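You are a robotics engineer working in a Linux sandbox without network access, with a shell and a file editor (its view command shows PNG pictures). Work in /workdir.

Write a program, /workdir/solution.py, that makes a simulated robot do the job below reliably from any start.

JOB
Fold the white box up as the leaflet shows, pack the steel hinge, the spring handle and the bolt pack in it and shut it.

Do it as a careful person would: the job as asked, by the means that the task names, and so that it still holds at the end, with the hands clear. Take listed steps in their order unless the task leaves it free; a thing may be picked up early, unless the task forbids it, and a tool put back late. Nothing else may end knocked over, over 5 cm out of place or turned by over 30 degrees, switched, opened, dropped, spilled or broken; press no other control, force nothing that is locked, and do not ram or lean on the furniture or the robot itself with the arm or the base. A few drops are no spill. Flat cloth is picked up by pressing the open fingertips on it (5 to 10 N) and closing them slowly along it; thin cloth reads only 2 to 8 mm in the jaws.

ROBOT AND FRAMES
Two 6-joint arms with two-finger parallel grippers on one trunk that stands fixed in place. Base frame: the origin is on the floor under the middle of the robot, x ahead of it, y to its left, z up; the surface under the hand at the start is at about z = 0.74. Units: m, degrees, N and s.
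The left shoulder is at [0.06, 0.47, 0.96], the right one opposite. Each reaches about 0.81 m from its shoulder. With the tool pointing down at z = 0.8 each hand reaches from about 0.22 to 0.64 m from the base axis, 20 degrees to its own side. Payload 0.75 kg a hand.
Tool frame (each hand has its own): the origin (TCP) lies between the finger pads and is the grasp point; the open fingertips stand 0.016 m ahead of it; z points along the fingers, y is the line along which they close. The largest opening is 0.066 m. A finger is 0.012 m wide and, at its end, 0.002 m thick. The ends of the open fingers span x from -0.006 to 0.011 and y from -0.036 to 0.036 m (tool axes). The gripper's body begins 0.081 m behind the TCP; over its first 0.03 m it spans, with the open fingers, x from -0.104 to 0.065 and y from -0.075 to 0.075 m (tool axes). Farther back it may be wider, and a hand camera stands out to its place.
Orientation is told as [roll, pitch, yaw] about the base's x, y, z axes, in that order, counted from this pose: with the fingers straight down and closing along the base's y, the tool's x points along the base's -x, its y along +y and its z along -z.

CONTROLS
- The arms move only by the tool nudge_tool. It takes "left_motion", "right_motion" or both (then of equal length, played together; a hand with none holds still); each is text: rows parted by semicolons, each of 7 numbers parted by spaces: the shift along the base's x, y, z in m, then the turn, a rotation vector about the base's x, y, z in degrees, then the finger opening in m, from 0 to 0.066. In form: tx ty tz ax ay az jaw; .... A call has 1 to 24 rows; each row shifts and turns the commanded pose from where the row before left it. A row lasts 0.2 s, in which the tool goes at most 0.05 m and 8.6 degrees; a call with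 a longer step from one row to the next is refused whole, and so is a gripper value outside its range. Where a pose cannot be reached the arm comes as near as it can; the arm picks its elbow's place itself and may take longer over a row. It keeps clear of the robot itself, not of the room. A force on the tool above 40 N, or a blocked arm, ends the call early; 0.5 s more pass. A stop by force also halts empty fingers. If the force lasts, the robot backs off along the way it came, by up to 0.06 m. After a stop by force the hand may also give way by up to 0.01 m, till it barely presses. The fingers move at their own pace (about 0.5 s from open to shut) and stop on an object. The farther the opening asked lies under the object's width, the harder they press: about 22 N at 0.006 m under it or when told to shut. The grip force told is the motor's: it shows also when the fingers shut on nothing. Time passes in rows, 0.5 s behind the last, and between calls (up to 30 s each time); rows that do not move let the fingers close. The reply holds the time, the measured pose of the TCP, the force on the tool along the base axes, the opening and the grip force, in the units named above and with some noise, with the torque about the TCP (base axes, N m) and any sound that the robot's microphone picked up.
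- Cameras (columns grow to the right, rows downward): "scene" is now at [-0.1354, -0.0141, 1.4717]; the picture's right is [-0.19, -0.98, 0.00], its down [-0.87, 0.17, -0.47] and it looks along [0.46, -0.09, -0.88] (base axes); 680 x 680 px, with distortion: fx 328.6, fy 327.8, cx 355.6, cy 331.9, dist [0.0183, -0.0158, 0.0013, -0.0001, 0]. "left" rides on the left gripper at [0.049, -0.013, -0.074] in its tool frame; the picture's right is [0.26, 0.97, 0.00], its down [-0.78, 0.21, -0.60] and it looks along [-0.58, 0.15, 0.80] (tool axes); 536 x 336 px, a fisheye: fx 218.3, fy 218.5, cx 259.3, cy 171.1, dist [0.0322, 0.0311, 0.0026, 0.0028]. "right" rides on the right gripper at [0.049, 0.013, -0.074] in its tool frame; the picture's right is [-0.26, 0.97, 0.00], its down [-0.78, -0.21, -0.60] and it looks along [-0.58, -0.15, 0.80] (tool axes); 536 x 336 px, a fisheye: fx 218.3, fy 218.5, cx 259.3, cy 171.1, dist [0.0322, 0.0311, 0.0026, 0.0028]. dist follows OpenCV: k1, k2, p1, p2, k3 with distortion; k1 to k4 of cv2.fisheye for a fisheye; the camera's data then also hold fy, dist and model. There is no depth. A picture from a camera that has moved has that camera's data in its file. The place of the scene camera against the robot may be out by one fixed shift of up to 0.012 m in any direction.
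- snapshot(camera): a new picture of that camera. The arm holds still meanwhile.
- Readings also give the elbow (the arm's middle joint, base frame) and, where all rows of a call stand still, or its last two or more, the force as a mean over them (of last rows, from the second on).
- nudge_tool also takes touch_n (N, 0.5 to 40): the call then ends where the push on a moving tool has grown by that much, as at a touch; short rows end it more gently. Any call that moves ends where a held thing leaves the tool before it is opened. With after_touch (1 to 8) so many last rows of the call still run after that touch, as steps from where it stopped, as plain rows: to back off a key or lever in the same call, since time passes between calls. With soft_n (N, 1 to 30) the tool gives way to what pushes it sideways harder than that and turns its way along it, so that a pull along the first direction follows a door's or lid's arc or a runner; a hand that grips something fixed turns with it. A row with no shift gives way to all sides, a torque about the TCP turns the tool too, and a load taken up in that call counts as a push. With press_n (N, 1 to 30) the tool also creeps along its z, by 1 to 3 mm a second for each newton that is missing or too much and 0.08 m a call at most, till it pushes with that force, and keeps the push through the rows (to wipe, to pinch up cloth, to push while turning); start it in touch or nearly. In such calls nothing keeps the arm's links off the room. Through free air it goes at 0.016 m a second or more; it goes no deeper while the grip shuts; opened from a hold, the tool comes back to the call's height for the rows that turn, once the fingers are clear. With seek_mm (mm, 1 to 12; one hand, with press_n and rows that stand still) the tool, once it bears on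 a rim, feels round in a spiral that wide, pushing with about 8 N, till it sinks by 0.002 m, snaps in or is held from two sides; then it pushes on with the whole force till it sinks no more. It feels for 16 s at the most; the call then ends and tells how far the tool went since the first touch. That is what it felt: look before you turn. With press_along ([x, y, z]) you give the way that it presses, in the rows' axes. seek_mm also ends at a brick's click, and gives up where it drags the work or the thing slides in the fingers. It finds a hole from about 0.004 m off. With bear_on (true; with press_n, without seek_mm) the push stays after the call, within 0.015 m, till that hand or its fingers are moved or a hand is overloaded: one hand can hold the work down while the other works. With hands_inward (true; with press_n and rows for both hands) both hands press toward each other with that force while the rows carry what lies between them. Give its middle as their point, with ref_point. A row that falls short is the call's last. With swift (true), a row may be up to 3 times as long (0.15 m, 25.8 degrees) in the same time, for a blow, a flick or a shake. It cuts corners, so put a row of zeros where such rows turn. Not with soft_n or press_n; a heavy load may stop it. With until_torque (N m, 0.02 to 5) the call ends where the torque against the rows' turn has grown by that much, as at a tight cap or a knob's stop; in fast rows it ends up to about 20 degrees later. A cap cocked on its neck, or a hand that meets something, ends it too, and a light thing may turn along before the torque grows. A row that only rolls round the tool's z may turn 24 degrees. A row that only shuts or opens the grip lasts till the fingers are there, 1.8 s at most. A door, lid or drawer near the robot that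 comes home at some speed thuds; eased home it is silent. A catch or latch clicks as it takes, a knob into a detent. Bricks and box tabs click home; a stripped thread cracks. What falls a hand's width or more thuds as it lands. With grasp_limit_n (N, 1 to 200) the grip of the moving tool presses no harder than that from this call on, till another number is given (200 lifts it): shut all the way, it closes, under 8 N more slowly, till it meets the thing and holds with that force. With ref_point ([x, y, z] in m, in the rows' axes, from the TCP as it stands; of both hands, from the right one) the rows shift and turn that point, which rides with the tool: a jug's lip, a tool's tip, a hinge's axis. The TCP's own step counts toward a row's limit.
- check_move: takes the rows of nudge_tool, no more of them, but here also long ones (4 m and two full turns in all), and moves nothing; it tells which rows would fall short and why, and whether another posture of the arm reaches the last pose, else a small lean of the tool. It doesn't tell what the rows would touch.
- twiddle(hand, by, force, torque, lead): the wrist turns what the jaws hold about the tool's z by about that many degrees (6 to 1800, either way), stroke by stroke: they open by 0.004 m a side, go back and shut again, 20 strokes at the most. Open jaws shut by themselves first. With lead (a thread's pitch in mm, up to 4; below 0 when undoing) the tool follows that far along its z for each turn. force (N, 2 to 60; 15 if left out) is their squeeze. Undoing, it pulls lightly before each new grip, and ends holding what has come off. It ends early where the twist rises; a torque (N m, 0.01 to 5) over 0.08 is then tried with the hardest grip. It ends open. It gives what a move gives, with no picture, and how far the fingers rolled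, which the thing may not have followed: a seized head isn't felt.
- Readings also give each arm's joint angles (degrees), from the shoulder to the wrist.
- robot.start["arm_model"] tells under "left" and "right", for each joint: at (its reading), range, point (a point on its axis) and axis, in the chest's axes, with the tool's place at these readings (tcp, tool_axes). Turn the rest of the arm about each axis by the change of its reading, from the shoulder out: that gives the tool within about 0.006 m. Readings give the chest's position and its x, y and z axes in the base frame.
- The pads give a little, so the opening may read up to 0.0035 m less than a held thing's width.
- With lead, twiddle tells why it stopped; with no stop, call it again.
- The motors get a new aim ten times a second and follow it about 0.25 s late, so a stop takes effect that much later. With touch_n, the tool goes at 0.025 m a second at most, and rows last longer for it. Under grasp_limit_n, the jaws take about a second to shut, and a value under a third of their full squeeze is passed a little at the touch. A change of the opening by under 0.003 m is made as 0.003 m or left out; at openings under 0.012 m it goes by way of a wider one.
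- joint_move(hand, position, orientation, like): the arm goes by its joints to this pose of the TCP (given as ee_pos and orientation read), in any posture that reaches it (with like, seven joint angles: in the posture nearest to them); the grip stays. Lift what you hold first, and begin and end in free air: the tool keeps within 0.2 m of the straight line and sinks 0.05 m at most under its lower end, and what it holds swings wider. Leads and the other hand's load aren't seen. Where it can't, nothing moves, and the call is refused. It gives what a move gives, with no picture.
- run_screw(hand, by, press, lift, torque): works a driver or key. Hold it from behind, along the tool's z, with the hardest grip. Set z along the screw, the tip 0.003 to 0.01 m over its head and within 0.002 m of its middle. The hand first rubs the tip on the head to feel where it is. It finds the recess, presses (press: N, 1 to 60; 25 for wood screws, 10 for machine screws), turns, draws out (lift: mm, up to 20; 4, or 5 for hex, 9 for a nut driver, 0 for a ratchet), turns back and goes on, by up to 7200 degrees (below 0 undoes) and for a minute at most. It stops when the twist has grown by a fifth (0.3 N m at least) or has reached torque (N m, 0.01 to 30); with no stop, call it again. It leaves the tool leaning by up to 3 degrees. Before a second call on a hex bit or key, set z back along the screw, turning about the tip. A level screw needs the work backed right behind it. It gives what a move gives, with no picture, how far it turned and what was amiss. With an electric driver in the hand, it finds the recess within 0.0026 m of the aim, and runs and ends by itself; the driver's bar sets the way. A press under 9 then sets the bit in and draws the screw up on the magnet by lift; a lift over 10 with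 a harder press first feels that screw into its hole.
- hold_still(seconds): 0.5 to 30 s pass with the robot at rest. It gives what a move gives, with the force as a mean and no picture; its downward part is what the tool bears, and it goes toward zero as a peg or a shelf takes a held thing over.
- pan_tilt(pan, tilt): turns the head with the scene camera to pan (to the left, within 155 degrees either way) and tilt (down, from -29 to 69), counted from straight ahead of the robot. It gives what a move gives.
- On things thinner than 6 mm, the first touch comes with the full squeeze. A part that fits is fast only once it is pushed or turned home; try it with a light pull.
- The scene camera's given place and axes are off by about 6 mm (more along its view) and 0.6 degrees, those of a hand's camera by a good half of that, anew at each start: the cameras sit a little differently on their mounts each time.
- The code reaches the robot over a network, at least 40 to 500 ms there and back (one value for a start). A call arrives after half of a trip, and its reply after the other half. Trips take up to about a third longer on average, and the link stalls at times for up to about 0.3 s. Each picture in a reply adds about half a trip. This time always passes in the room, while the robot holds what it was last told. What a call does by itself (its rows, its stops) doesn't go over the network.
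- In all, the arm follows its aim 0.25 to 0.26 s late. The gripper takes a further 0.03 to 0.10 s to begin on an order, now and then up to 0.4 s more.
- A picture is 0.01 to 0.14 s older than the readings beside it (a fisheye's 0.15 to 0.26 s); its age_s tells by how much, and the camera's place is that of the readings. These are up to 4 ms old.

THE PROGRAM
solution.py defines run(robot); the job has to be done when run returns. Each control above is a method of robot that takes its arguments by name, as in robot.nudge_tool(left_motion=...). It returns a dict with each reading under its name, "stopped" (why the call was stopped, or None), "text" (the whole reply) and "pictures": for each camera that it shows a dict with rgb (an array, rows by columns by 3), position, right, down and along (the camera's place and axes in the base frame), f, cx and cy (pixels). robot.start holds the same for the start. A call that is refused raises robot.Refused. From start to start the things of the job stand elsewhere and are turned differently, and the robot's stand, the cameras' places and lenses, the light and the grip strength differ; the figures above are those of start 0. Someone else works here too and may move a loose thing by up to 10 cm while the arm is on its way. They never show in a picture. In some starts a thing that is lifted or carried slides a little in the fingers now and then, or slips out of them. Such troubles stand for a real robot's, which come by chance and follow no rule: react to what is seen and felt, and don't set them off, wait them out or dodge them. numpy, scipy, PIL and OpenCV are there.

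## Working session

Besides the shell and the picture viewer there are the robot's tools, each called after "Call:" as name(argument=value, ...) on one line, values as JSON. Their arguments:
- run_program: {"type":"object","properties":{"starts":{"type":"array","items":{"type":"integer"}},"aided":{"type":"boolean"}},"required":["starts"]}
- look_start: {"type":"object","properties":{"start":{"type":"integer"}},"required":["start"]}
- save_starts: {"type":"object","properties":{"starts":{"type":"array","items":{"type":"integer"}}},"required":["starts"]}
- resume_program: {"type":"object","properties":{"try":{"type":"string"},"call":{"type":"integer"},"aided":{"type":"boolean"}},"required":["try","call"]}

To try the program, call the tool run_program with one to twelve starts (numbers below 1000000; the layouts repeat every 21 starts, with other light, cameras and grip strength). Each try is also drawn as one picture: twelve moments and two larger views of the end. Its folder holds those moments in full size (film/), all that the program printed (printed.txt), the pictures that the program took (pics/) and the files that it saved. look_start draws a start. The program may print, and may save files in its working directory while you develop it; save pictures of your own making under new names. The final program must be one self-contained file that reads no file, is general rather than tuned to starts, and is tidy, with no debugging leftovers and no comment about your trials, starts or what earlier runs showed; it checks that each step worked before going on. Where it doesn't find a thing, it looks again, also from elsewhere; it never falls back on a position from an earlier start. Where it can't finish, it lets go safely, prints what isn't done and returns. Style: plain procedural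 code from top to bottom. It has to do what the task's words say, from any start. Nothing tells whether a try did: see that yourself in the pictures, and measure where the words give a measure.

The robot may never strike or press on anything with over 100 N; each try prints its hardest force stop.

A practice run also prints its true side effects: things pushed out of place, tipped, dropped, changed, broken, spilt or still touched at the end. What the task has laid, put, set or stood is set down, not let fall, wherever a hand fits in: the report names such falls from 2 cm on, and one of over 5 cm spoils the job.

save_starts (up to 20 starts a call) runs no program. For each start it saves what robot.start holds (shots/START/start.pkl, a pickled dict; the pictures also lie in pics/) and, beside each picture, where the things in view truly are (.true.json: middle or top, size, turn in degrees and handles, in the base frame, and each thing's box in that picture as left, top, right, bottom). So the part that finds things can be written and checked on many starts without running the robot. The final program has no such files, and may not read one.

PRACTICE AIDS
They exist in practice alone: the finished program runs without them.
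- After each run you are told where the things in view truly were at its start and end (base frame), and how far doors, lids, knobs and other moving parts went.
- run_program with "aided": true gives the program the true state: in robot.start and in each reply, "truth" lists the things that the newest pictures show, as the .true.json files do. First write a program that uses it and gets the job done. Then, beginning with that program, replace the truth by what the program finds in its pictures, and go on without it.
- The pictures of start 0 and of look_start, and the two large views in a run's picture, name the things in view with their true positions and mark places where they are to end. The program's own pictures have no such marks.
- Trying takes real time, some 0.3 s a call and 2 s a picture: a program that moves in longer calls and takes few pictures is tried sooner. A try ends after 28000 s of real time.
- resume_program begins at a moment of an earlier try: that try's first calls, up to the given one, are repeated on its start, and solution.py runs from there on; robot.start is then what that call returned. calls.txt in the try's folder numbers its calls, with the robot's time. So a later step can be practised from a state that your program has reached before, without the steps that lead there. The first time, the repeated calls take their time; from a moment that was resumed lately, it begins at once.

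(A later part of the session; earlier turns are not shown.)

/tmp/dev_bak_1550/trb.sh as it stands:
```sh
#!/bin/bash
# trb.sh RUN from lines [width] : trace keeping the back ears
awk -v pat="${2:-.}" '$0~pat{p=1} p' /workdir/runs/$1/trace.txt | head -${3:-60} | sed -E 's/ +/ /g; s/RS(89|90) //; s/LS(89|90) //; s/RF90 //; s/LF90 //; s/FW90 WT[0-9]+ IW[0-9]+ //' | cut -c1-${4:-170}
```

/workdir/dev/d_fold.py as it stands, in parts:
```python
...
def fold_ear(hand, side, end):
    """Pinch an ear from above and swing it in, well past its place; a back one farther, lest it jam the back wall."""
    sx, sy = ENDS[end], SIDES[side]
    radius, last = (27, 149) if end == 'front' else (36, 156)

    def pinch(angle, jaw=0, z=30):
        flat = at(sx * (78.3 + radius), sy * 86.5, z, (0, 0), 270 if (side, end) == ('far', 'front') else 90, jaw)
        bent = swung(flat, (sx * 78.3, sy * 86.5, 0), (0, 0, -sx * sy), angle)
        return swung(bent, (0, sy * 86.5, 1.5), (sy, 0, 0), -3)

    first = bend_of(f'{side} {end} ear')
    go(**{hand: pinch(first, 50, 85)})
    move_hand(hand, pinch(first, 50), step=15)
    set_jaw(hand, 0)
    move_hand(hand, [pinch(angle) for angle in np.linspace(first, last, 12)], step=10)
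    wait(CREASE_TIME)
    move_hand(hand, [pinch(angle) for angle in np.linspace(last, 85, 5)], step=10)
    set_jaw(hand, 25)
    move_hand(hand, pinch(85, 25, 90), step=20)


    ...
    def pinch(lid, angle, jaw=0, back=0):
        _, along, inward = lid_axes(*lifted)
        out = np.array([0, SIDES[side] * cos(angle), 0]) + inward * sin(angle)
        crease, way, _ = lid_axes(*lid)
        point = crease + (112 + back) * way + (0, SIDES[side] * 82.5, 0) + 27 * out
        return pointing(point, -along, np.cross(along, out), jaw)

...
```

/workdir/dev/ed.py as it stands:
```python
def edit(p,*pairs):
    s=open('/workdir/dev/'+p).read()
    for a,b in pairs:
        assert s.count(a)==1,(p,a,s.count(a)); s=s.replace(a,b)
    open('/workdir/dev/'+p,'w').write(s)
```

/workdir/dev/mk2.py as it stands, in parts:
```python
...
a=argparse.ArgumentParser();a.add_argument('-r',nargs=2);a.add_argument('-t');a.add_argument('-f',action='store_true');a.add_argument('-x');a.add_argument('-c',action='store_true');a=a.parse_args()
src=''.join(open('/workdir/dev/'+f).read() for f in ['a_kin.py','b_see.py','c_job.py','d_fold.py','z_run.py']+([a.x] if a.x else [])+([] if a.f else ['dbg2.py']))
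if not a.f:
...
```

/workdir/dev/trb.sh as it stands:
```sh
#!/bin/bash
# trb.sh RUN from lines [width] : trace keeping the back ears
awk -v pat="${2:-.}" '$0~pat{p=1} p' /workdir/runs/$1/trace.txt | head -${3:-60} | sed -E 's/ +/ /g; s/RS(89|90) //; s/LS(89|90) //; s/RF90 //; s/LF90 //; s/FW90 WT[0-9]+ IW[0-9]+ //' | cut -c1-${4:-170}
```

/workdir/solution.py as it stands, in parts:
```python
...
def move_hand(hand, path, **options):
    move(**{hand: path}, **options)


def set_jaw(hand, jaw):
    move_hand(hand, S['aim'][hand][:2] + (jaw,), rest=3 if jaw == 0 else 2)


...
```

```bash
cd /workdir/dev; for r in $(ls -d ../runs/086_* ../runs/08[0-5]_* ../runs/07*_* | xargs -n1 basename); do f=../runs/$r/trace.txt; [ -f $f ] || continue; a=$(grep -A3 "== raise_back_wall" $f | grep -o "[RL]B[0-9-]*" | head -2 | tr '\n' ' '); b=$(awk '/== fold_back_ears/{p=1} /== crease_inner_wall/{p=0} p' $f | grep -o "[RL]B[0-9]*" | sort -u | awk '{k=substr($0,1,2); v=substr($0,3)+0; if(v>m[k])m[k]=v} END{print m["RB"], m["LB"]}'); c=$(grep -A3 "== crease_inner_wall" $f | grep -o "[RL]B[0-9-]*" | head -2 | tr '\n' ' '); [ -n "$a" ] && echo "$r before:$a max:$b after:$c"; done; ./trb.sh 086_start1020 '== fold_back_ears' 40 200
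```

```text
070_start133 before:RB84 LB83  max:142 140 after:RB85 LB83 
070_start157 before:RB84 LB85  max:142 142 after:RB85 LB85 
070_start180 before:RB83 LB84  max:141 141 after:RB84 LB84 
070_start21 before:RB84 LB84  max:142 142 after:RB84 LB85 
070_start43 before:RB85 LB84  max:143 141 after:RB85 LB84 
070_start65 before:RB86 LB82  max:145 138 after:RB86 LB82 
070_start87 before:RB85 LB82  max:143 139 after:RB85 LB83 
071_start87 before:RB86 LB84  max:152 148 after:RB86 LB83 
072_start111 before:RB86 LB86  max:150 151 after:RB86 LB85 
072_start120 before:RB85 LB89  max:151 149 after:RB85 LB84 
072_start133 before:RB86 LB83  max:152 148 after:RB86 LB83 
072_start142 before:RB85 LB89  max:151 150 after:RB85 LB84 
072_start164 before:RB85 LB89  max:151 149 after:RB85 LB84 
072_start187 before:RB85 LB90  max:151 152 after:RB85 LB85 
072_start209 before:RB85 LB89  max:151 150 after:RB85 LB85 
072_start26 before:RB86 LB84  max:153 148 after:RB86 LB84 
072_start51 before:RB86 LB88  max:153 149 after:RB86 LB84 
072_start98 before:RB86 LB89  max:152 150 after:RB86 LB84 
078_start231 before:RB85 LB84  max:151 150 after:RB85 LB84 
078_start253 before:RB85 LB89  max:152 149 after:RB85 LB84 
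078_start275 before:RB86 LB89  max:155 149 after:RB86 LB84 
078_start297 before:RB86 LB89  max:151 149 after:RB86 LB83 
078_start319 before:RB85 LB85  max:151 151 after:RB85 LB85 
078_start344 before:RB86 LB89  max:151 150 after:RB86 LB84 
078_start367 before:RB85 LB90  max:152 150 after:RB85 LB85 
078_start389 before:RB85 LB88  max:153 149 after:RB85 LB85 
078_start411 before:RB86 LB88  max:153 150 after:RB86 LB84 
078_start454 before:RB86 LB86  max:150 150 after:RB86 LB85 
078_start76 before:RB85 LB86  max:150 150 after:RB85 LB85 
081_start509 before:RB85 LB87  max:152 149 after:RB85 LB84 
081_start531 before:RB85 LB84  max:151 149 after:RB85 LB84 
081_start553 before:RB86 LB88  max:151 148 after:RB86 LB83 
081_start576 before:RB85 LB89  max:154 150 after:RB85 LB85 
081_start602 before:RB86 LB88  max:153 149 after:RB86 LB83 
081_start624 before:RB84 LB89  max:153 150 after:RB84 LB86 
081_start646 before:RB87 LB85  max:151 148 after:RB87 LB84 
081_start668 before:RB86 LB86  max:151 149 after:RB86 LB84 
081_start691 before:RB84 LB90  max:151 150 after:RB84 LB85 
081_start713 before:RB86 LB90  max:153 150 after:RB86 LB85 
081_start727 before:RB85 LB89  max:150 151 after:RB85 LB84 
081_start753 before:RB86 LB89  max:151 149 after:RB86 LB84 
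086_start1020 before:RB84 LB84  max:151 149 after:RB84 LB84 
086_start1035 before:RB84 LB90  max:150 150 after:RB84 LB84 
086_start1069 before:RB84 LB90  max:151 152 after:RB84 LB86 
086_start1091 before:RB85 LB89  max:150 149 after:RB85 LB84 
086_start840 before:RB86 LB86  max:152 152 after:RB86 LB85 
086_start862 before:RB85 LB86  max:152 150 after:RB85 LB84 
086_start884 before:RB86 LB85  max:153 150 after:RB86 LB84 
086_start906 before:RB86 LB86  max:152 150 after:RB86 LB83 
086_start928 before:RB85 LB84  max:152 149 after:RB85 LB84 
086_start953 before:RB85 LB88  max:150 151 after:RB85 LB85 
086_start976 before:RB85 LB89  max:151 149 after:RB85 LB84 
086_start998 before:RB87 LB86  max:152 148 after:RB87 LB83 
## == fold_back_ears 259
## 260 look s -1,-0,-0 RB~0 LB~0 | s278 n260 a78 RS83 LS82 RF82 LF86
261 s278 n260 a78 RS83 LS82 RF82 LF86 | l 114,-43,94 e -1,-3,3 F 1,5,1 j0 L-20
263 s278 n260 a78 RS83 LS82 RF82 LF86 | l 114,-40,7 e -1,-0,1 F 2,2,2 j0 L-20
264 s278 n261 a77 RS83 LS82 RF82 LF86 | l 113,-42,1 e -2,-1,-5 F 5,5,11 j0 L-21
265 s278 n261 a77 RS83 LS82 RF82 LF86 | r -114,93,82 e -0,2,-3 F -5,1,1 j50 L-0
266 s278 n261 a77 RS83 LS82 RF82 LF86 | r -114,89,28 e -0,1,-2 F 2,-1,2 j50 L-0
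267 s278 n261 a77 RS86 LS82 RF82 LF86 | r -115,88,28 e -0,-0,-2 F -2,0,1 j2 L-0
269 s278 n262 a78 RS87 LS82 RF82 LF86 RB151 | r -48,68,29 e -3,-5,-2 F -4,1,3 j2 L-0
271 s278 n262 a78 RS87 LS82 RF82 LF86 RB85 | r -83,50,30 e -2,-2,-2 F 3,-2,-4 j2 L0
272 s278 n262 a78 RS84 LS82 RF82 LF86 RB84 | r -83,51,30 e -2,-1,-2 F 2,-1,-2 j25 L0
273 s278 n262 a78 RS84 LS82 RF82 LF86 RB84 | r -83,55,89 e -1,0,-3 F 0,-0,-3 j25 L-0
274 s278 n262 a78 RS84 LS82 RF82 LF86 RB84 | r -116,-90,82 e -2,0,-3 F -7,5,1 j50 L-0
275 s278 n262 a78 RS84 LS82 RF82 LF86 RB84 | r -115,-88,26 e -1,0,-4 F 2,-1,2 j50 L0
276 s277 n262 a77 RS84 LS87 RF82 LF86 RB84 | r -116,-88,24 e -2,-0,-6 F 0,-3,2 j2 L0
278 s277 n260 a77 RS84 LS84 RF82 LF86 RB84 LB149 | r -48,-69,26 e -3,4,-5 F -13,6,2 j2 L-1
280 s278 n261 a77 RS84 LS85 RF82 LF86 RB84 LB84 | r -83,-51,26 e -1,1,-5 F 10,-6,-2 j2 L-0
281 s278 n261 a77 RS84 LS82 RF82 LF86 RB84 LB84 | r -83,-51,26 e -2,1,-6 F 4,-3,-3 j25 L-0
282 s278 n261 a77 RS84 LS82 RF82 LF86 RB84 LB84 | r -83,-54,86 e -1,2,-6 F -0,0,-4 j25 L-1
283 s278 n260 a77 RS84 LS82 RF82 LF86 RB84 LB84 | l 115,-40,88 e -0,-0,-8 F -1,-1,-4 j0 L-20
285 s278 n260 a77 RS83 LS82 RF82 LF86 RB84 LB84 | l 273,141,227 e -1,-1,7 F -1,-4,0 j66 L-4 | r -408,-13,243 e 1,-2,2 F 2,-4,2 j66 L8
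## 286 look s -2,-0,-0 RB~84 LB~84 | s278 n260 a77 RS83 LS82 RF82 LF86 RB84 LB84
## == crease_inner_wall 286
## 287 look s -2,-0,0 | s278 n260 a77 RS83 LS82 RF82 LF86 RB84 LB84
## 287 front [0, 0, 0] | s278 n260 a77 RS83 LS82 RF82 LF86 RB84 LB84
288 s278 n260 a77 RS83 LS82 RF82 LF86 RB84 LB84 | l 229,41,95 e 1,-3,3 F -0,5,2 j0 L-50 | r 104,3,84 e -1,4,-7 F -9,4,2 j0 L37
290 s278 n260 a77 RS83 LS82 RF82 LF86 RB84 LB84 | r 106,-1,3 e 1,1,-3 F -2,0,2 j0 L38
291 s282 n258 a77 RS83 LS82 RF82 LF86 RB84 LB84 | r 110,-3,1 e 5,-0,-5 F -9,4,13 j0 L39
292 s283 n257 a77 RS83 LS82 RF82 LF86 RB84 LB84 | l 226,40,-26 e 1,-6,2 F -0,3,3 j0 L-50
293 s284 n258 a77 RS83 LS82 RF82 LF86 RB84 LB84 WT19 IW14 | l 182,35,9 e 4,-3,-2 F 1,-6,-8 j0 L-49
294 s284 n257 a76 RS83 LS82 RF82 LF86 RB84 LB84 WT102 IW11 | l 123,13,49 e 3,-5,3 F 2,-3,-3 j0 L-38
296 s284 n257 a76 RS83 LS82 RF82 LF86 RB84 LB84 WT59 | l 221,16,119 e 1,-2,3 F 0,-4,-3 j0 L-38
297 s277 n260 a77 RS83 LS82 RF82 LF86 RB84 LB84 WT59 | r 99,1,57 e -3,2,-29 F -0,-1,-3 j0 L37
299 s277 n260 a77 RS83 LS82 RF82 LF86 RB84 LB84 WT59 | l 271,144,227 e 1,-0,7 F -1,-5,-0 j66 L-4 | r -413,-12,244 e -1,2,4 F 2,-3,1 j66 L8
## 300 look s -1,-1,-0 | s277 n260 a77 RS83 LS82 RF82 LF86 RB84 LB84 WT59
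## 300 front [0, 55, 8] | s277 n260 a77 RS83 LS82 RF82 LF86 RB84 LB84 WT59
## == raise_front_wall 300
301 s277 n260 a77 RS83 LS82 RF82 LF86 RB84 LB84 WT59 | l 228,42,94 e 0,-3,2 F -1,3,2 j0 L-50 | r 11,-3,88 e -3,1,-3 F -6,3,2 j0 L29
303 s278 n260 a76 RS83 LS82 RF82 LF86 RB84 LB84 WT59 | r 13,-3,2 e -2,1,-4 F -6,3,4 j0 L29
304 s284 n258 a76 RS83 LS82 RF81 LF86 RB84 LB84 WT59 | r 19,-5,2 e 4,-1,-4 F -10,4,14 j0 L31
```

```bash
cd /workdir/dev; cp -r /workdir/dev /tmp/dev_bak_1620; cp ../solution.py /tmp/solution_090.py; python3 - <<'E'
from ed import edit
edit('d_fold.py',
("""    radius, last = (27, 149) if end == 'front' else (36, 156)
""","""    radius, last, final = (27, 149, 85) if end == 'front' else (36, 156, 96)
"""),
("""np.linspace(last, 85, 5)], step=10)
    set_jaw(hand, 25)
    move_hand(hand, pinch(85, 25, 90), step=20)""","""np.linspace(last, final, 5)], step=10)
    set_jaw(hand, 25)
    move_hand(hand, pinch(final, 25, 90), step=20)"""))
E
cat mk2.py | head -60; ./mk2.py -r 086_start1020 fold_back_ears -t fold_back_ears,crease_inner_wall,raise_front_wall,roll_front,raise_back_wall
```

```text
#!/usr/bin/env python3
"""mk2.py [-r RUN[@call],RUN.. STAGE] [-t stage,stage] [-f final] [-x extra.py]"""
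import sys,pickle,base64,glob,py_compile,argparse
a=argparse.ArgumentParser();a.add_argument('-r',nargs=2);a.add_argument('-t');a.add_argument('-f',action='store_true');a.add_argument('-x');a.add_argument('-c',action='store_true');a=a.parse_args()
src=''.join(open('/workdir/dev/'+f).read() for f in ['a_kin.py','b_see.py','c_job.py','d_fold.py','z_run.py']+([a.x] if a.x else [])+([] if a.f else ['dbg2.py']))
if not a.f:
    res=None
    if a.r:
        res=(a.r[1],{})
        for run in a.r[0].split(','):
            run,_,call=run.partition('@'); d=sorted(glob.glob('/workdir/runs/%s*'%run))[0]
            if call: st=pickle.dumps(dict(pickle.loads([e for e in pickle.load(open(d+'/log.pkl','rb')) if e['n']==int(call)][0]['S']),calls=int(call)))
            else:
                sts=pickle.load(open(d+'/states.pkl','rb')); st=sts[a.r[1]] if a.r[1] in sts else sts['end']
            n=pickle.loads(st)['calls']; clock=[float(l.split()[1]) for l in open(d+'/calls.txt') if l.split()[0]==str(n)][0]
            res[1][clock]=base64.b64encode(st).decode(); print('try',d.split('/')[-1],'call',n,clock)
    src+='\nCHEAT = %r'%a.c
    src+='\nRESUME = %r\nSTAGES = %r\n'%(res,a.t.split(',') if a.t else None)
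open('/workdir/solution.py','w').write(src); py_compile.compile('/workdir/solution.py',doraise=True)
try 086_start1020 call 259 525.2
```

Call:
resume_program(try="086_start1020", call=259, aided=true)

```text
start 1020: the program ran to its end; ended at 764 s after 96 calls; force stops 0; side effects: kit box front is still touched; kit box inner is still touched; picture: runs/091_start1020/film.png
truly, at the start (base frame, m): white box middle [0.296, -0.248, 0.741], turned 126.0 degrees; steel hinge middle [0.484, 0.035, 0.749], turned -138.0 degrees; white box inside top [0.295, -0.249, 0.743], turned 126.0 degrees; spring handle middle [0.564, 0.015, 0.752], turned -126.0 degrees; bolt pack middle [0.594, -0.097, 0.75], turned -150.0 degrees; white box right front ear middle [0.316, -0.093, 0.741], turned to -0.0 degrees (shut 90.0, open 0.0); white box inner wall middle [0.432, -0.149, 0.741], turned to -0.0 degrees (shut 90.0, open 0.0); white box wall top middle [0.408, -0.167, 0.741], turned to -0.0 degrees (shut 90.0, open 0.0); white box front wall middle [0.384, -0.184, 0.741], turned to -0.0 degrees (shut 90.0, open 0.0); white box right side middle [0.229, -0.156, 0.741], turned to -0.0 degrees (shut 90.0, open 0.0); leaflet middle [0.553, -0.49, 0.873], turned -137.0 degrees; white box left side middle [0.363, -0.339, 0.741], turned to -0.0 degrees (shut 90.0, open 0.0); white box left front ear middle [0.449, -0.276, 0.741], turned to -0.0 degrees (shut 90.0, open 0.0); white box left back ear middle [0.276, -0.403, 0.741], turned to 0.0 degrees (shut 90.0, open 0.0); white box back wall middle [0.208, -0.312, 0.741], turned to -0.0 degrees (shut 90.0, open 0.0); white box right back ear middle [0.143, -0.22, 0.741], turned to 0.0 degrees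 (shut 90.0, open 0.0)
truly, at the end (base frame, m): white box middle [0.402, 0.022, 0.741], turned 163.0 degrees; steel hinge middle [0.577, -0.193, 0.749], turned -151.0 degrees; white box inside top [0.401, 0.02, 0.743], turned 163.0 degrees; spring handle middle [0.564, -0.259, 0.752], turned -156.0 degrees; bolt pack middle [0.629, -0.1, 0.75], turned -147.0 degrees; white box front wall middle [0.425, 0.1, 0.768], turned to 89.7 degrees (shut 90.0, open 0.0); white box inner wall middle [0.423, 0.094, 0.769], turned to 97.0 degrees (shut 90.0, open 0.0); white box wall top middle [0.424, 0.097, 0.795], turned to 83.6 degrees (shut 90.0, open 0.0); white box left front ear middle [0.479, 0.081, 0.768], turned to 89.6 degrees (shut 90.0, open 0.0); white box right front ear middle [0.369, 0.114, 0.768], turned to 89.6 degrees (shut 90.0, open 0.0); white box left side middle [0.485, -0.003, 0.768], turned to 89.5 degrees (shut 90.0, open 0.0); white box right side middle [0.319, 0.047, 0.768], turned to 89.5 degrees (shut 90.0, open 0.0); white box left back ear middle [0.434, -0.07, 0.768], turned to 89.1 degrees (shut 90.0, open 0.0); white box right back ear middle [0.325, -0.036, 0.768], turned to 90.0 degrees (shut 90.0, open 0.0); white box back wall middle [0.373, -0.075, 0.76], turned to 42.6 degrees (shut 90.0, open 0.0); white box lid flap middle [0.338, -0.192, 0.919], turned to 1.2 degrees (shut 90.0, open 0.0)
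truly, parts that move: white box right front ear turns from 90 (shut) to 0 (open) degrees: -0 at the start, -12.3 to 138 on the way, 89.6 at the end; white box inner wall turns from 90 (shut) to 0 (open) degrees: -0 at the start, -0 to 104.1 on the way, 97 at the end; white box wall top turns from 90 (shut) to 0 (open) degrees: -0 at the start, -0 to 103.3 on the way, 83.6 at the end; white box front wall turns from 90 (shut) to 0 (open) degrees: -0 at the start, -0 to 90.6 on the way, 89.7 at the end; white box right side turns from 90 (shut) to 0 (open) degrees: -0 at the start, -2.6 to 140.6 on the way, 89.5 at the end; white box left side turns from 90 (shut) to 0 (open) degrees: -0 at the start, -0 to 137.7 on the way, 89.5 at the end; white box left front ear turns from 90 (shut) to 0 (open) degrees: -0 at the start, -6.2 to 146.7 on the way, 89.6 at the end; white box left back ear turns from 90 (shut) to 0 (open) degrees: 0 at the start, -6.2 to 150 on the way, 89.1 at the end
   !! 329 ['stopped in row 2 (left hand): the held thing left the tool; the commanded pose is now the measured one']
end 355 s300 n269 a73 RS90 LS90 RF90 LF90 RB90 LB89 FW90 WT84 IW97 BW43 LID26 click, click
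```

```bash
cd /workdir/dev; ./trb.sh 086_start1035 '== clear_the_way' 45 220; cat c_job.py | sed -n 1,400p
```

```text
## == clear_the_way 34
 36 s163 n337 a37 | l 229,41,115 e -2,-2,4 F 1,8,1 j66 L26
 39 s163 n337 a37 | l 274,12,20 e -1,-1,1 F -2,9,2 j53 L26
 40 s163 n337 a37 | l 274,11,4 e -2,-2,-15 F -2,9,7 j54 L26
## !! 41 ['stopped in row 1 (left hand): the force on the tool passed its limit at 40 N (the readings are from after the stop); the commanded pose is now the measured one']
## Trouble while trying to clear_the_way: stopped in row 1 (left hand): the force on the tool passed its limit at 40 N (the readings are from after the stop); the commanded pose is now the measured one
 42 s163 n337 a37 | l 273,10,4 e -2,-0,0 F 1,-4,-0 j55 L26
 43 s163 n337 a37 | l 248,31,48 e -1,2,-6 F 0,-11,-4 j55 L27
 44 s163 n337 a37 | l 246,31,102 e -2,1,-5 F -0,-1,-4 j55 L26
 46 s163 n337 a37 | l 221,369,226 e -1,-1,6 F 1,-3,-1 j66 L4
 48 s163 n337 a37 | r -199,-189,239 e -1,1,-1 F 1,0,3 j66 L14
 50 s163 n337 a37 | l 235,38,117 e -2,-3,3 F -1,7,0 j66 L21
 53 s163 n337 a37 | l 276,6,20 e -1,-4,2 F -2,10,1 j53 L21
 54 s163 n337 a37 | l 276,6,4 e -1,-3,-15 F -3,13,7 j54 L21
 55 s163 n337 a37 | l 280,6,4 e 3,-3,-15 F -1,5,6 j24 L22
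 56 s163 n337 a37 | l 278,10,16 e 1,1,-23 F 2,-13,-6 j23 L22
 58 s163 n337 a37 | l 278,11,28 e 1,1,-7 F 1,-2,-5 j23 L22
 59 s163 n337 a37 | l 278,11,33 e 1,1,-8 F 0,-3,-6 j23 L21
 60 s163 n337 a37 | l 394,108,35 e 2,1,-5 F 4,-9,-5 j23 L12
 61 s163 n337 a37 | l 394,107,18 e 2,0,-1 F -1,2,1 j23 L12
 62 s163 n337 a37 | l 394,106,3 e 1,-0,-16 F -3,5,7 j23 L12
 63 s163 n337 a37 | l 395,107,3 e 3,0,-16 F -2,6,9 j33 L12
 64 s163 n337 a37 | l 385,123,115 e 1,-0,-19 F 3,-4,-3 j33 L12
 66 s163 n337 a37 | l 223,368,226 e 1,-2,6 F 1,-4,1 j66 L4
## 66 carry spring handle left (-10, (28, 28)) to 560,270 was off 3,2
 68 s163 n337 a37 | l 208,115,123 e 0,-1,2 F -1,9,-1 j66 L8
 71 s163 n337 a37 | l 220,114,15 e -0,-3,0 F 0,-1,1 j42 L8
 72 s163 n337 a37 | l 221,114,5 e 0,-2,-10 F -1,2,8 j42 L8
 73 s163 n337 a37 | l 221,114,5 e 1,-3,-10 F -2,8,8 j18 L8
 74 s163 n337 a37 | l 221,117,16 e -0,1,-19 F -1,-2,-6 j18 L8
 76 s163 n337 a37 | l 220,118,26 e -1,1,-6 F 1,-9,-7 j18 L8
 77 s163 n337 a37 | l 219,119,35 e -2,2,-7 F 1,-2,-7 j18 L8
 78 s163 n337 a37 | l 460,142,40 e 2,2,-1 F -5,7,-1 j18 L4
 79 s163 n337 a37 | l 459,140,13 e 1,0,-2 F 1,-0,0 j18 L4
 80 s163 n337 a37 | l 460,139,5 e 2,0,-10 F 2,-2,4 j18 L4
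 81 s163 n337 a37 | l 459,140,5 e 1,1,-10 F -7,8,3 j27 L4
 82 s163 n337 a37 | l 456,145,124 e 1,1,-11 F 2,-1,-4 j27 L4
 84 s163 n337 a37 | l 226,367,227 e 3,-3,7 F 3,-4,-0 j66 L4
## 84 carry steel hinge left (0, (8, 8)) to 630,250 was off 11,-1
## == tow 85
 87 s163 n337 a37 | r 76,-50,43 e -0,-0,-0 F -6,-0,2 j30 L12
 89 s163 n337 a37 | r 75,-50,5 e -2,0,-3 F -1,0,3 j30 L12
 90 s163 n337 a37 | r 75,-50,5 e -2,0,-3 F -3,-0,8 j30 L12
 91 s177 n338 a37 | r 100,-47,5 e -1,3,-4 F -8,-0,5 j30 L12
 93 s273 n253 a46 | r 94,-53,7 e 3,-11,-5 F -5,-2,5 j30 L28
# ---------------------------------------------------------------- looking

STANDBY = {'left': tips_at(np.array([0.30, 0.31, 0.96]), tool_axes(-33, 10, 57), OPEN),
           'right': tips_at(np.array([0.30, -0.39, 0.98]), tool_axes(18, 15, 108), OPEN)}

# Survey views: the place on the blank to look at, then which way, how far and how rolled the hand leans.
FIRST_SURVEY = {
    'left': [((110, 0), 0, 30, 0), ((110, 0), -25, 35, -35), ((110, 0), 20, 35, 40), ((130, 30), -10, 20, 10)],
    'right': [((60, 0), 0, 30, 0), ((60, 0), -20, 20, -50), ((60, 0), 0, 5, -90), ((80, 0), 30, 20, 50)]}
SECOND_SURVEY = {
    'left': [((60, 0), 20, 30, -20), ((60, 20), 0, 0, -45), ((60, 20), 0, 12, 45), ((100, 0), -50, 45, 45),
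             ((40, -30), -35, 30, 105), ((40, 0), 0, 0, 125)],
    'right': [((0, -60), 50, 42, 10), ((20, -60), -45, 38, 0), ((20, -30), 0, 28, -90), ((-60, -40), 0, 0, -125),
              ((-60, -20), 0, 5, 20), ((-60, -30), 0, 0, 130)]}


def room(hand, pose, points=()):
    """How far (mm) the hand stays from the robot's deck, from the leaflet behind the table and from given points."""
    middles, radii = balls(hand, inverse(hand, *pose[:2]), pose[2])
    along, across = table_place(middles)
    gaps = [np.hypot(np.maximum(middles[:, 0] - DECK_FRONT, 0), np.maximum(middles[:, 2] - DECK_TOP, 0)),
            np.where(along < 0.42, 0.9 * (0.63 + 0.45 * (middles[:, 2] - TABLE) - across), 1),
            np.where(radii > 0.0165, middles[:, 2] - TABLE, 1)]
    if len(points):
        gaps.append(cdist(middles, points).min(1))
    return 1000 * (np.min(gaps, 0) - radii).min()


def viewpoint(hand, target, side, lean, roll, height=0.12):
    """A pose from which the hand's camera sees the target, drawn back as far as the arm's reach needs."""
    toward = heading_of(target - SHOULDER[hand])
    axes = tool_axes(toward + side, lean, toward + 90 + roll)
    tcp, _, _ = tips_at(target - axes[:, 2] * height / cos(lean), axes, OPEN)
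    wrist = tcp - WRIST * axes[:, 2] - SHOULDER[hand]
    return tcp - unit(wrist * (1, 1, 0)) * max(np.linalg.norm(wrist) - 0.57, 0) * 1.1, axes, OPEN


def view_from(hand, pose):
    go(**{hand: pose})
    wait(0.5)
    return take(hand)


def stand_by(*hands):
    go(**{hand: STANDBY[hand] for hand in hands})


def attempt(action, *arguments, **options):
    """What the action gives, or None where trouble cuts it short."""
    try:
        return action(*arguments, **options)
    except (RuntimeError, ValueError, S['robot'].Refused) as trouble:
        print(f'Trouble in {action.__name__}: {trouble}')
        return None


def draw_back(hand):
    """Set down what the hand holds, open it, draw it back along its fingers and raise it."""
    tcp, axes, jaw = S['aim'][hand]
    if jaw == 0 and opening(hand) > 12:
        attempt(feel_down, hand, [(tcp - UP * max(tcp[2] - TABLE - 0.03, 0), axes, jaw)])
        take_stock(hand)
    tcp, axes, jaw = S['aim'][hand]
    jaw = min(OPEN, max(jaw, opening(hand) + 15))
    back = tcp - 0.06 * axes[:, 2]
    for place in tcp, back, back + UP * np.clip(TABLE + 0.12 - back[2], 0, 0.12):
        attempt(move_hand, hand, (place, axes, jaw), step=12, rest=1)


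def let_go():
    """Free both hands and put them out of the way."""
    S['anchored'] = False
    for hand in HANDS:
        take_stock(hand)
        if np.linalg.norm(S['aim'][hand][0] - STANDBY[hand][0]) > 0.05:
            draw_back(hand)
        attempt(settle, hand)
        attempt(stand_by, hand)


def views_of(target):
    """Views of a place: from the head, again with the arms out of the way, then from each hand in turn."""
    yield take('scene')
    let_go()
    yield take('scene')
    for hand in HANDS:
        view = view_from(hand, viewpoint(hand, target, 0, 25, 0, 0.26))
        stand_by(hand)
        yield view


def look(*scans, turn=30):
    """Find the box anew. Each scan gives ranges for some folds; their angles are measured together."""
    unsure = hanging_on(name for scan in scans for name in scan)
    sure = [number for number in NUMBER.values() if number not in unsure]
    for view in views_of(S['box'][0]):
        guesses = [S['box']] + [seek_box(view, S['box'], 150, turn, rim_share) for rim_share in (0.4, 0.15)]
        box, _, _, share = max((fit_box(view, guess, sure) for guess in guesses), key=lambda fit: fit[3])
        if share > (0.45 if view['camera'] == 'scene' else 0.6):
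            S['box'] = box
            for scan in scans:
                S['folds'].update(scan_folds(view, scan))
            return view
    raise RuntimeError('the box was not found')


def approach(**poses):
    """Bring the hands near their work, and make sure that the box still lies where it did."""
    go(**poses)
    view = take('scene')
    frames = panel_frames(level_frame(S['box']), S['folds'])
    (panels, *_), sought = match_outline(view, frames, ALL_PANELS, 3)
    if sought > 30 and len(panels) < 0.4 * sought:
        raise RuntimeError('the box has been moved')


def offset_from(box):
    """How far the box lies from that place: in mm along and across the table, and in degrees."""
    return np.r_[1000 * np.array(table_place(S['box'][0] - box[0])), wrap(S['box'][1] - box[1])]


def survey(aims):
    """Picture the flat blank from several postures of each arm, and calibrate if it lay still meanwhile."""
    view = look()
    before, seen = S['box'], [(view, match_blank(view))]
    for hand in HANDS:
        for (x, y), side, lean, roll in aims[hand]:
            pose = viewpoint(hand, box_point((x, y, 0)), side, lean, roll)
            if ease(hand, pose) > 0 and room(hand, pose) > 10:
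                view = view_from(hand, pose)
                seen.append((view, match_blank(view)))
        stand_by(hand)
    look()
    seen = [(view, matches) for view, matches in seen if matches]
    cameras = [view['camera'] for view, _ in seen]
    if np.abs(offset_from(before)).max() > 2.5 or 'scene' not in cameras or min(map(cameras.count, HANDS)) < 2:
        return False
    S['surveys'].append((before, seen))
    calibrate()
    for hand in HANDS:
        settle(hand)
    return True


def first_survey():
    stand_by(*HANDS)
    look(turn=90)
    return survey(FIRST_SURVEY)


def second_survey():
    return survey(SECOND_SURVEY)


# ---------------------------------------------------------------- carrying the parts

# For each grip: its width, the widest opening before it (mm), and how far askew (degrees) the fingers may close.
GRIPS = {'spring handle': (22, OPEN, 40), 'steel hinge': (16, 44, 30), 'bolt pack': (40, OPEN, 20),
         'leaves': (46, OPEN, 10)}
LEANS, MOST_TILT = range(0, 53, 4), 28


def find_part(name, *views):
    """Where a part lies, on the table or on the card, in these views or else in new ones."""
    for view in chain(views, views_of(S['parts'].get(name, (on_table(0.38, 0.4),))[0])):
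        place = seek_part(view, name, on_table(0.3, 0.42), 300)
        if place:
            S['parts'][name] = place
            return place
    raise RuntimeError(f'the {name} was not found')


def grip_for(name):
    """Where its knuckle gave no hold, the hinge may lie upturned; then it is taken by its leaves."""
    missed = sum(np.linalg.norm(place - S['parts'][name][0]) < 0.03 for place in S['missed'])
    return GRIPS['leaves' if name == 'steel hinge' and missed % 2 else name]


def grip(middle, heading, lean, jaw, height=0, back=0):
    """The hand round a part that lies along a heading, leaning that way; so many mm higher and farther back."""
    axes = rz(heading) @ ry(-lean) @ FINGERS_DOWN
    tcp = middle - axes @ (0.004, 0, 0.006)
    lowest = min((axes @ (x, 0, TIP))[2] for x in (-0.001, 0.009))
    tcp[2] = TABLE - lowest + (height + 1) / 1000
    return tcp - back / 1000 * axes[:, 2], axes, jaw


def box_edges(box):
    return placed(panel_frames(level_frame(box), S['folds']), EDGE_PANEL, EDGE_POINT)


def plan_carry(name, goals):
    """The best hand, turn against the part, leans at both ends and goal, and the least room (mm) that they leave."""
    def margin(hand, place, lean, jaw):
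        low, middle, high = (grip(*place, lean, jaw, height) for height in (0, 20, 100))
        least = min(ease(hand, low), ease(hand, high), 15)
        return least if least < -20 else min(least, room(hand, low, points) + 4, room(hand, middle, points) + 4)

    (middle, heading), (width, _, askew) = S['parts'][name], grip_for(name)
    others = [part_corners(other, place) for other, place in S['parts'].items() if other != name]
    points = np.concatenate([box_edges(S['box'])] + others)
    points = points[points[:, 2] > TABLE + 0.02]
    turns = [flip + skew for flip in (0, 180) for skew in range(-40, 41, 10) if abs(skew) <= askew]
    plans = []
    for hand in HANDS:
        ends = [(margin(hand, goal, lean, width + 6), rank, lean, goal)
                for rank, goal in enumerate(goals[hand]) for lean in LEANS]
        for turn, lean in product(turns, LEANS):
            first = margin(hand, (middle, heading + turn), lean, min(OPEN, width + 24))
            for last, rank, end_lean, goal in ends if first > -30 else ():
                if 0 <= lean - end_lean <= MOST_TILT:
                    cost = 0.1 * lean + 0.25 * (lean - end_lean) + 0.3 * abs(wrap(turn, 180)) + 0.5 * rank
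                    least = min(first, last)
                    plans.append((least + (first + last) / 2 - cost, hand, turn, (lean, end_lean), goal, least))
    return max(plans, key=lambda plan: plan[0], default=(0, None, 0, None, None, -np.inf))[1:]


def carry_part(name, hand, turn, leans, goal, floor, over):
    """Pick a part up, carry it so many mm over the table and set it down on a floor of that height.

    Where the hand leans less at the goal, the part's far end comes down first, and the part swivels between the pads.
    """
    def holding():
        return width - 8 < opening(hand) < width + 20

    (width, widest, _), (middle, heading), (lean, end_lean) = grip_for(name), S['parts'][name], leans
    above = grip(middle, heading + turn, lean, OPEN, 25, 95)
    seen = seek_part(view_from(hand, above), name, middle, 20)
    if seen and np.linalg.norm(seen[0] - middle) < 0.02 and abs(wrap(seen[1] - heading, 180)) < 15:
        middle, heading = seen[0], heading + wrap(seen[1] - heading, 180)
    else:
        stand_by(hand)
        if np.linalg.norm(find_part(name)[0] - middle) > 0.005:
            return
        go(**{hand: above})
    source, dip = (middle, heading + turn), PARTS[name][0] / 2 * sin(lean - end_lean)
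    jaw = min(widest, width + 26 + abs(wrap(turn, 180)) / 2)
    feel_down(hand, [grip(*source, lean, jaw, 13, back) for back in (50, 0)])
    set_jaw(hand, 0)
    low, height = actual(hand)[0][2], over + dip
    if holding():
        lift_off(hand, 20 * UP)
    if holding():
        move_hand(hand, grip(*source, lean, 0, height), step=15)
        height += height - 1000 * (actual(hand)[0][2] - low)
        move_hand(hand, grip(*source, lean, 0, height), step=15)
        go(**{hand: grip(*goal, end_lean, 0, height)})
        S['parts'][name] = goal
    else:
        S['missed'].append(middle)
        goal, end_lean = source, lean
    if opening(hand) > 1.5:
        feel_down(hand, [grip(*goal, end_lean, 0, floor + 13)], 2 + dip / 6)
    set_jaw(hand, min(OPEN, max(width, opening(hand)) + 10))
    tcp, axes, jaw = S['aim'][hand]
    back = 0.04 * axes[:, 2]
    move_hand(hand, [(tcp + 0.03 * UP - back / 4, axes, jaw), (tcp + 0.08 * UP - back, axes, jaw)], step=15)
    settle(hand)
    stand_by(hand)


def work_places():
    """Where the box is to lie: for its first side, for its second, and for all the rest."""
    return [(on_table(along, S['edge'] + across), heading)
            for along, across, heading in ((0.26, 0.058, 51), (0.31, 0.072, 48), (0.275, 0.068, 78))]


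def blend(a, b, part):
    return a[0] + (b[0] - a[0]) * part, a[1] + (b[1] - a[1]) * part


def swept_by_work():
    """Points of the table that the blank will pass over, or the hand that lifts its far side."""
    stops = [S['box']] + work_places()
    points = [box_edges(blend(a, b, part))[::2] for a, b in zip(stops, stops[1:]) for part in np.linspace(0, 1, 7)]
    reach = np.stack(np.broadcast_arrays(*np.mgrid[-110:30:15, -235:-140:15], 0), -1).reshape(-1, 3)
    return np.concatenate(points + [stops[1][0] + reach @ rz(stops[1][1]).T / 1000])


def clearance(name, middles, headings, tree):
    """How far (mm) a part at each of these places would lie from the nearest of the points."""
    length, width = PARTS[name][:2]
    axis = np.stack([cos(headings), sin(headings)], -1) * (length - 0.6 * width) / 2000
    return 1000 * np.min([tree.query(middles[..., :2] + k * axis)[0] for k in (-1, -0.5, 0, 0.5, 1)], 0) - width / 2


def free_places(name, view, swept, enough):
    """For each hand, the free places on the table where it best reaches the part again; enough mm of room will do."""
    table = on_table(*np.mgrid[0.05:0.8:0.005, 0.15:0.7:0.005])
    taken = sample(~(view['wood'] & view['clear']), project(view, table)) > 0.7
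    taken &= np.linalg.norm(table - S['parts'][name][0], axis=-1) > 0.065
    along, across = table_place(table)
    taken |= (along < 0.13) | (along > S['end']) | (across < S['edge']) | (across > 0.64)
    tree = cKDTree(np.r_[table[taken], swept][:, :2])
    spots, places = table[::2, ::2][~taken[::2, ::2]], {hand: [] for hand in HANDS}
    for hand in HANDS:
        away = (spots - SHOULDER[hand])[:, :2]
        headings = heading_of(away.T)
        free = clearance(name, spots, headings, tree)
        worth = np.minimum(free, enough) - 150 * np.maximum(np.linalg.norm(away, axis=1) - 0.58, 0)
        worth[free < 14] = -np.inf
        while worth.max() > -np.inf and len(places[hand]) < 6:
            best = worth.argmax()
            places[hand] += [(spots[best], headings[best] + turn) for turn in (0, 180)]
            worth[np.linalg.norm(spots - spots[best], axis=1) < 0.045] = -np.inf
    return places


def clear_the_way():
    """Set aside those parts that lie where the box is to be folded."""
    for _ in range(10):
        view = look()
        measure_table(view)
        swept = swept_by_work()
        tree = cKDTree(swept[:, :2])
        in_way = [name for name in PARTS if clearance(name, *find_part(name, view), tree) < 12]
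        if not in_way:
            return True
        plans = [(name, *plan_carry(name, free_places(name, view, swept, 32))) for name in in_way]
        *plan, least = max(plans, key=lambda plan: min(plan[-1], 5))
        if least < -5:
            raise RuntimeError(f'the {plan[0]} is out of reach')
        carry_part(*plan, 0, 30)
    return False
```

```bash
cd /workdir/dev; ./trb.sh 091_start1020 '== fold_back_ears' 100 200 | sed -E 's/RS8. LS8. RF8. LF8. //' | grep -v "^29\|^30[0-9]"; echo; ./trb.sh 086_start1020 '== raise_back_wall' 20 200
```

```text
## == fold_back_ears 259
## 260 look s -1,-0,-0 RB~0 LB~0 | s278 n260 a78 RS83 RF82 LF86
261 s278 n260 a78 | l 114,-43,94 e -1,-3,3 F 2,6,1 j0 L-20
263 s278 n260 a78 | l 113,-42,8 e -2,-2,2 F 0,-1,3 j0 L-20
264 s279 n260 a77 | l 112,-42,1 e -3,-2,-5 F 2,3,10 j0 L-21
265 s278 n261 a77 | r -113,93,82 e 1,2,-3 F -7,1,0 j50 L-0
266 s278 n261 a77 | r -114,89,28 e 0,1,-2 F 1,-0,2 j50 L-0
267 s278 n261 a77 | r -114,87,28 e 0,-1,-2 F 3,-0,4 j2 L-0
269 s277 n262 a78 RB151 | r -48,69,29 e -2,-5,-2 F -5,1,4 j2 L-0
271 s277 n262 a78 RB95 | r -76,50,30 e -1,-3,-2 F 8,-3,-2 j2 L-0
272 s277 n262 a78 RB90 | r -76,51,29 e -2,-1,-3 F 7,-3,-2 j25 L-0
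273 s277 n262 a78 RB90 | r -77,56,89 e -2,0,-3 F -0,-0,-4 j25 L-1
274 s277 n262 a78 RB90 | r -116,-90,81 e -2,1,-4 F -6,4,-0 j50 L-0
275 s277 n262 a78 RB90 | r -115,-87,26 e -0,1,-4 F -0,-1,2 j50 L-0
276 s277 n260 a77 RB90 | r -116,-87,24 e -2,1,-6 F -1,0,2 j2 L-0
278 s278 n260 a77 RB90 LB149 | r -47,-70,26 e -1,3,-4 F -4,3,2 j2 L-1
280 s278 n260 a76 RB90 LB95 | r -76,-51,27 e -1,1,-5 F 10,-6,-2 j2 L-0
281 s278 n260 a76 RB90 LB89 | r -76,-50,26 e -1,2,-6 F 9,-5,-2 j25 L-0
282 s278 n260 a76 RB90 LB89 | r -76,-53,85 e -1,2,-7 F -0,0,-4 j25 L-1
283 s278 n260 a77 RB90 LB89 | l 115,-40,87 e -1,-0,-9 F 0,-0,-3 j0 L-20
285 s278 n260 a77 RB90 LB89 | l 274,138,226 e 0,-3,6 F -2,-4,-0 j66 L-4 | r -407,-13,244 e 2,-2,4 F 2,-2,3 j66 L8
## 286 look s -1,-1,-0 RB~92 LB~92 | s278 n260 a77 RB90 LB89
## == crease_inner_wall 286
## 287 look s -2,-1,-0 | s278 n260 a77 RB90 LB89
## 287 front [0, 0, 0] | s278 n260 a77 RB90 LB89
288 s278 n260 a77 RB90 LB89 | l 230,41,96 e 2,-4,4 F 0,4,2 j0 L-49 | r 103,4,83 e -2,6,-8 F -9,3,2 j0 L37
## 300 look s -1,-1,1 | s280 n259 a76 RB90 LB89 WT60
## 300 front [0, 55, 8] | s280 n259 a76 RB90 LB89 WT60
## == raise_front_wall 300
310 s286 n258 a76 RB90 LB89 FW49 WT56 | r 8,-1,65 e -2,1,-21 F -0,-1,-4 j0 L29
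312 s286 n258 a76 RB90 LB89 FW49 WT56 | l 264,147,227 e -0,-1,7 F -1,-5,-0 j66 L-4 | r -415,-15,242 e 1,2,2 F 3,-3,1 j66 L8
## 313 look s -2,-0,-0 | s286 n258 a76 RB90 LB89 FW49 WT56
## 313 front [42, 55, 8] | s286 n258 a76 RB90 LB89 FW49 WT56
## == roll_front 313
## 314 front [42, 55, 8] | s286 n258 a76 RB90 LB89 FW49 WT56
315 s286 n258 a76 RB90 LB89 FW49 WT56 | l 198,7,115 e 3,-4,2 F -0,5,3 j60 L-46 | r -50,-1,85 e 1,3,-6 F -5,2,2 j0 L27
317 s286 n258 a76 RB90 LB89 FW49 WT56 | r -52,-1,2 e -2,2,-4 F -4,2,3 j0 L27
318 s290 n257 a75 RB90 LB89 FW48 WT56 | r -49,-3,1 e 1,1,-5 F -6,4,12 j0 L28
319 s291 n258 a75 RB90 LB89 FW48 WT56 | l 130,7,70 e -0,-3,4 F 2,4,2 j60 L-47
320 s291 n257 a75 RB90 LB89 FW61 WT63 | l 103,5,69 e 2,-5,3 F 1,4,2 j60 L-46
321 s291 n257 a75 RB90 LB89 FW70 WT67 IW2 | l 81,8,67 e 4,-6,3 F 3,5,4 j60 L-47
322 s291 n257 a76 RB90 LB89 FW82 WT60 | l 71,8,65 e 7,-8,2 F 4,4,3 j60 L-47
323 s291 n257 a76 RS80 LS81 RF93 LF91 RB90 LB89 FW85 WT59 IW2 | l 69,8,63 e 8,-9,2 F 2,-1,-5 j58 L-44
324 s291 n257 a76 RS80 LS82 RF99 LF96 RB90 LB89 FW89 WT58 IW4 | l 65,9,62 e 5,-9,6 F 2,-1,-2 j54 L-38
325 s291 n257 a76 RS83 LS84 RF101 LF96 RB90 LB89 FW89 WT68 IW8 | l 64,10,56 e 2,-9,9 F 1,0,2 j54 L-28
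326 s291 n257 a76 RS88 LS88 RF98 LF94 RB90 LB89 FW87 WT85 IW8 | l 64,13,46 e 0,-8,6 F 2,3,3 j54 L-20
327 s291 n257 a76 RF93 RB90 LB89 FW86 WT94 IW12 | l 66,13,40 e -1,-6,8 F 3,4,5 j52 L-14
328 s291 n257 a76 RS91 RF92 RB90 LB89 FW87 WT92 IW30 | l 66,13,32 e -3,-5,7 F 3,4,5 j46 L-7
## !! 329 ['stopped in row 2 (left hand): the held thing left the tool; the commanded pose is now the measured one']
330 s291 n257 a76 RB90 LB89 FW88 WT97 IW44 | l 70,17,19 e -3,-1,1 F -2,-2,4 j40 L-0
330 s291 n257 a76 RB90 LB89 FW88 WT97 IW44 | l 70,17,19 e -3,-1,1 F -2,-2,4 j40 L-0
331 s292 n257 a76 RB90 LB89 FW89 WT98 IW53 | l 72,17,16 e -4,2,0 F 2,6,4 j32 L4
332 s295 n264 a73 TILT1 RF91 LF91 RB90 LB89 FW91 WT70 IW104 | l 81,5,18 e 3,-3,4 F 7,6,7 j15 L10
## !! 333 ['heard: click, click']
333 s296 n266 a73 TILT1 RB90 LB89 | l 86,4,17 e 8,-4,3 F 12,11,10 j16 L18
334 s296 n266 a73 RB90 LB89 | l 80,8,12 e 2,0,-2 F 4,5,3 j34 L18
335 s296 n265 a73 RB90 LB89 | l 80,10,108 e 2,2,-2 F -3,-6,-2 j50 L-10
336 s293 n265 a73 RB90 LB89 | r -54,-2,71 e -1,1,-15 F -1,-0,-4 j0 L27
338 s293 n265 a73 RB90 LB89 | l 264,155,222 e 4,2,2 F -2,-5,-0 j66 L-3 | r -420,-18,244 e -2,2,4 F 2,-3,1 j66 L8
## 339 look s -1,0,-0 | s293 n265 a73 RB90 LB89 FW90 WT82 IW97
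## 339 front [90, 80, 100] | s293 n265 a73 RB90 LB89 FW90 WT82 IW97
## == raise_back_wall 339
## 340 look s 0,-1,0 BW~0 LID~0 | s293 n265 a73 RB90 LB89 FW90 WT82 IW97
341 s293 n265 a73 RB90 LB89 | l 79,-7,77 e 1,3,-3 F 2,5,2 j40 L0
343 s293 n265 a73 RB90 LB89 | l 79,-7,8 e 1,2,-4 F 1,1,3 j40 L1
344 s296 n264 a73 RB90 LB89 | l 79,-7,7 e 1,3,-5 F 3,5,4 j8 L1
345 s296 n264 a73 RB90 LB89 | r -375,-39,89 e -0,1,-1 F -0,-1,1 j0 L44
346 s296 n264 a73 RB90 LB89 | r -361,-41,19 e -1,-1,-1 F -1,3,4 j0 L44
347 s299 n264 a73 TILT11 RB90 LB89 | l 82,-8,8 e 2,2,-5 F -3,-7,-4 j8 L-10
348 s298 n264 a73 TILT11 RB90 LB89 | r -306,-40,19 e -1,1,-1 F -2,3,3 j0 L44
349 s300 n267 a73 TILT1 RB90 LB89 LID13 FL3 | l 81,-11,9 e 3,-1,-1 F 4,4,2 j8 L1 | r -284,-42,94 e -2,-1,0 F -1,1,-4 j0 L44
350 s301 n268 a74 RB90 LB89 LID15 | r -67,-42,197 e -3,-2,-5 F -5,4,1 j0 L44
351 s301 n268 a74 RB90 LB89 LID26 | r -15,-42,183 e -2,-2,-5 F -7,3,0 j0 L44
353 s300 n269 a73 RB90 LB89 BW43 LID26 | r -300,-40,201 e -0,-0,1 F 3,-4,-1 j0 L35
354 s300 n269 a73 RB90 LB89 BW43 LID26 | r -420,-30,242 e -0,0,2 F 2,-3,1 j66 L9
## 355 look s -1,-1,1 BW~40 LID~15 | s300 n269 a73 RB90 LB89 BW43 LID26
## end 355 s300 n269 a73 RB90 LB89 BW43 LID26 click, click

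## == raise_back_wall 339
## 340 look s 0,-1,0 BW~0 LID~0 | s291 n267 a73 RB84 LB84 FW90 WT81 IW98
341 s291 n267 a73 RB84 LB84 | l 79,-6,77 e 1,4,-3 F 4,6,2 j40 L0
343 s291 n267 a73 RB84 LB84 | l 78,-9,9 e -0,1,-3 F -0,-0,2 j40 L0
344 s291 n266 a73 RB84 LB84 | l 78,-9,9 e -0,1,-3 F -0,-0,6 j8 L0
345 s291 n266 a73 RB84 LB84 | r -375,-39,89 e 0,1,-1 F 1,-2,2 j0 L44
346 s291 n266 a73 RB84 LB84 | r -361,-40,19 e -1,-0,-1 F -1,3,2 j0 L44
347 s295 n265 a73 TILT11 RB84 LB84 | l 81,-9,10 e 1,1,-3 F -3,-6,-2 j8 L-11
348 s295 n265 a73 TILT11 RB84 LB84 | r -305,-40,19 e -0,0,-1 F -2,2,3 j0 L44
349 s295 n268 a73 TILT1 RB84 LB84 LID14 FL3 | l 80,-12,9 e 2,-2,-1 F 4,6,3 j8 L0 | r -285,-41,94 e -2,-1,0 F -2,1,-4 j0 L44
350 s296 n269 a74 RB84 LB84 LID23 | r -66,-43,201 e -2,-3,-1 F -5,3,3 j0 L44
351 s296 n269 a74 RB84 LB84 LID26 | r -15,-42,182 e -3,-2,-6 F -7,4,1 j0 L44
353 s295 n269 a74 RB90 LB89 BW43 LID26 | r -300,-40,202 e -1,-0,2 F 3,-5,-1 j0 L35
354 s295 n269 a74 RB90 LB89 BW43 LID26 | r -418,-30,242 e -1,0,2 F 2,-3,1 j66 L9
## 355 look s -0,-0,-0 BW~44 LID~10 | s295 n269 a74 RB90 LB89 BW43 LID26
## == crease_wings 355
## 356 look s -0,-0,-0 BW~48 LID~4 RW~0 LW~0 | s295 n269 a74 RB90 LB89 BW43 LID26
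357 s295 n269 a74 RB90 LB89 BW43 LID26 | r -253,-109,208 e -2,1,-4 F -4,4,-1 j60 L26
358 s295 n269 a74 RB90 LB89 BW43 LID11 | r -187,-109,126 e -1,0,-3 F -3,4,1 j60 L26
359 s294 n270 a73 RB90 LB89 BW43 LID20 | r -184,-109,127 e 2,1,-2 F -1,2,2 j2 L26
```

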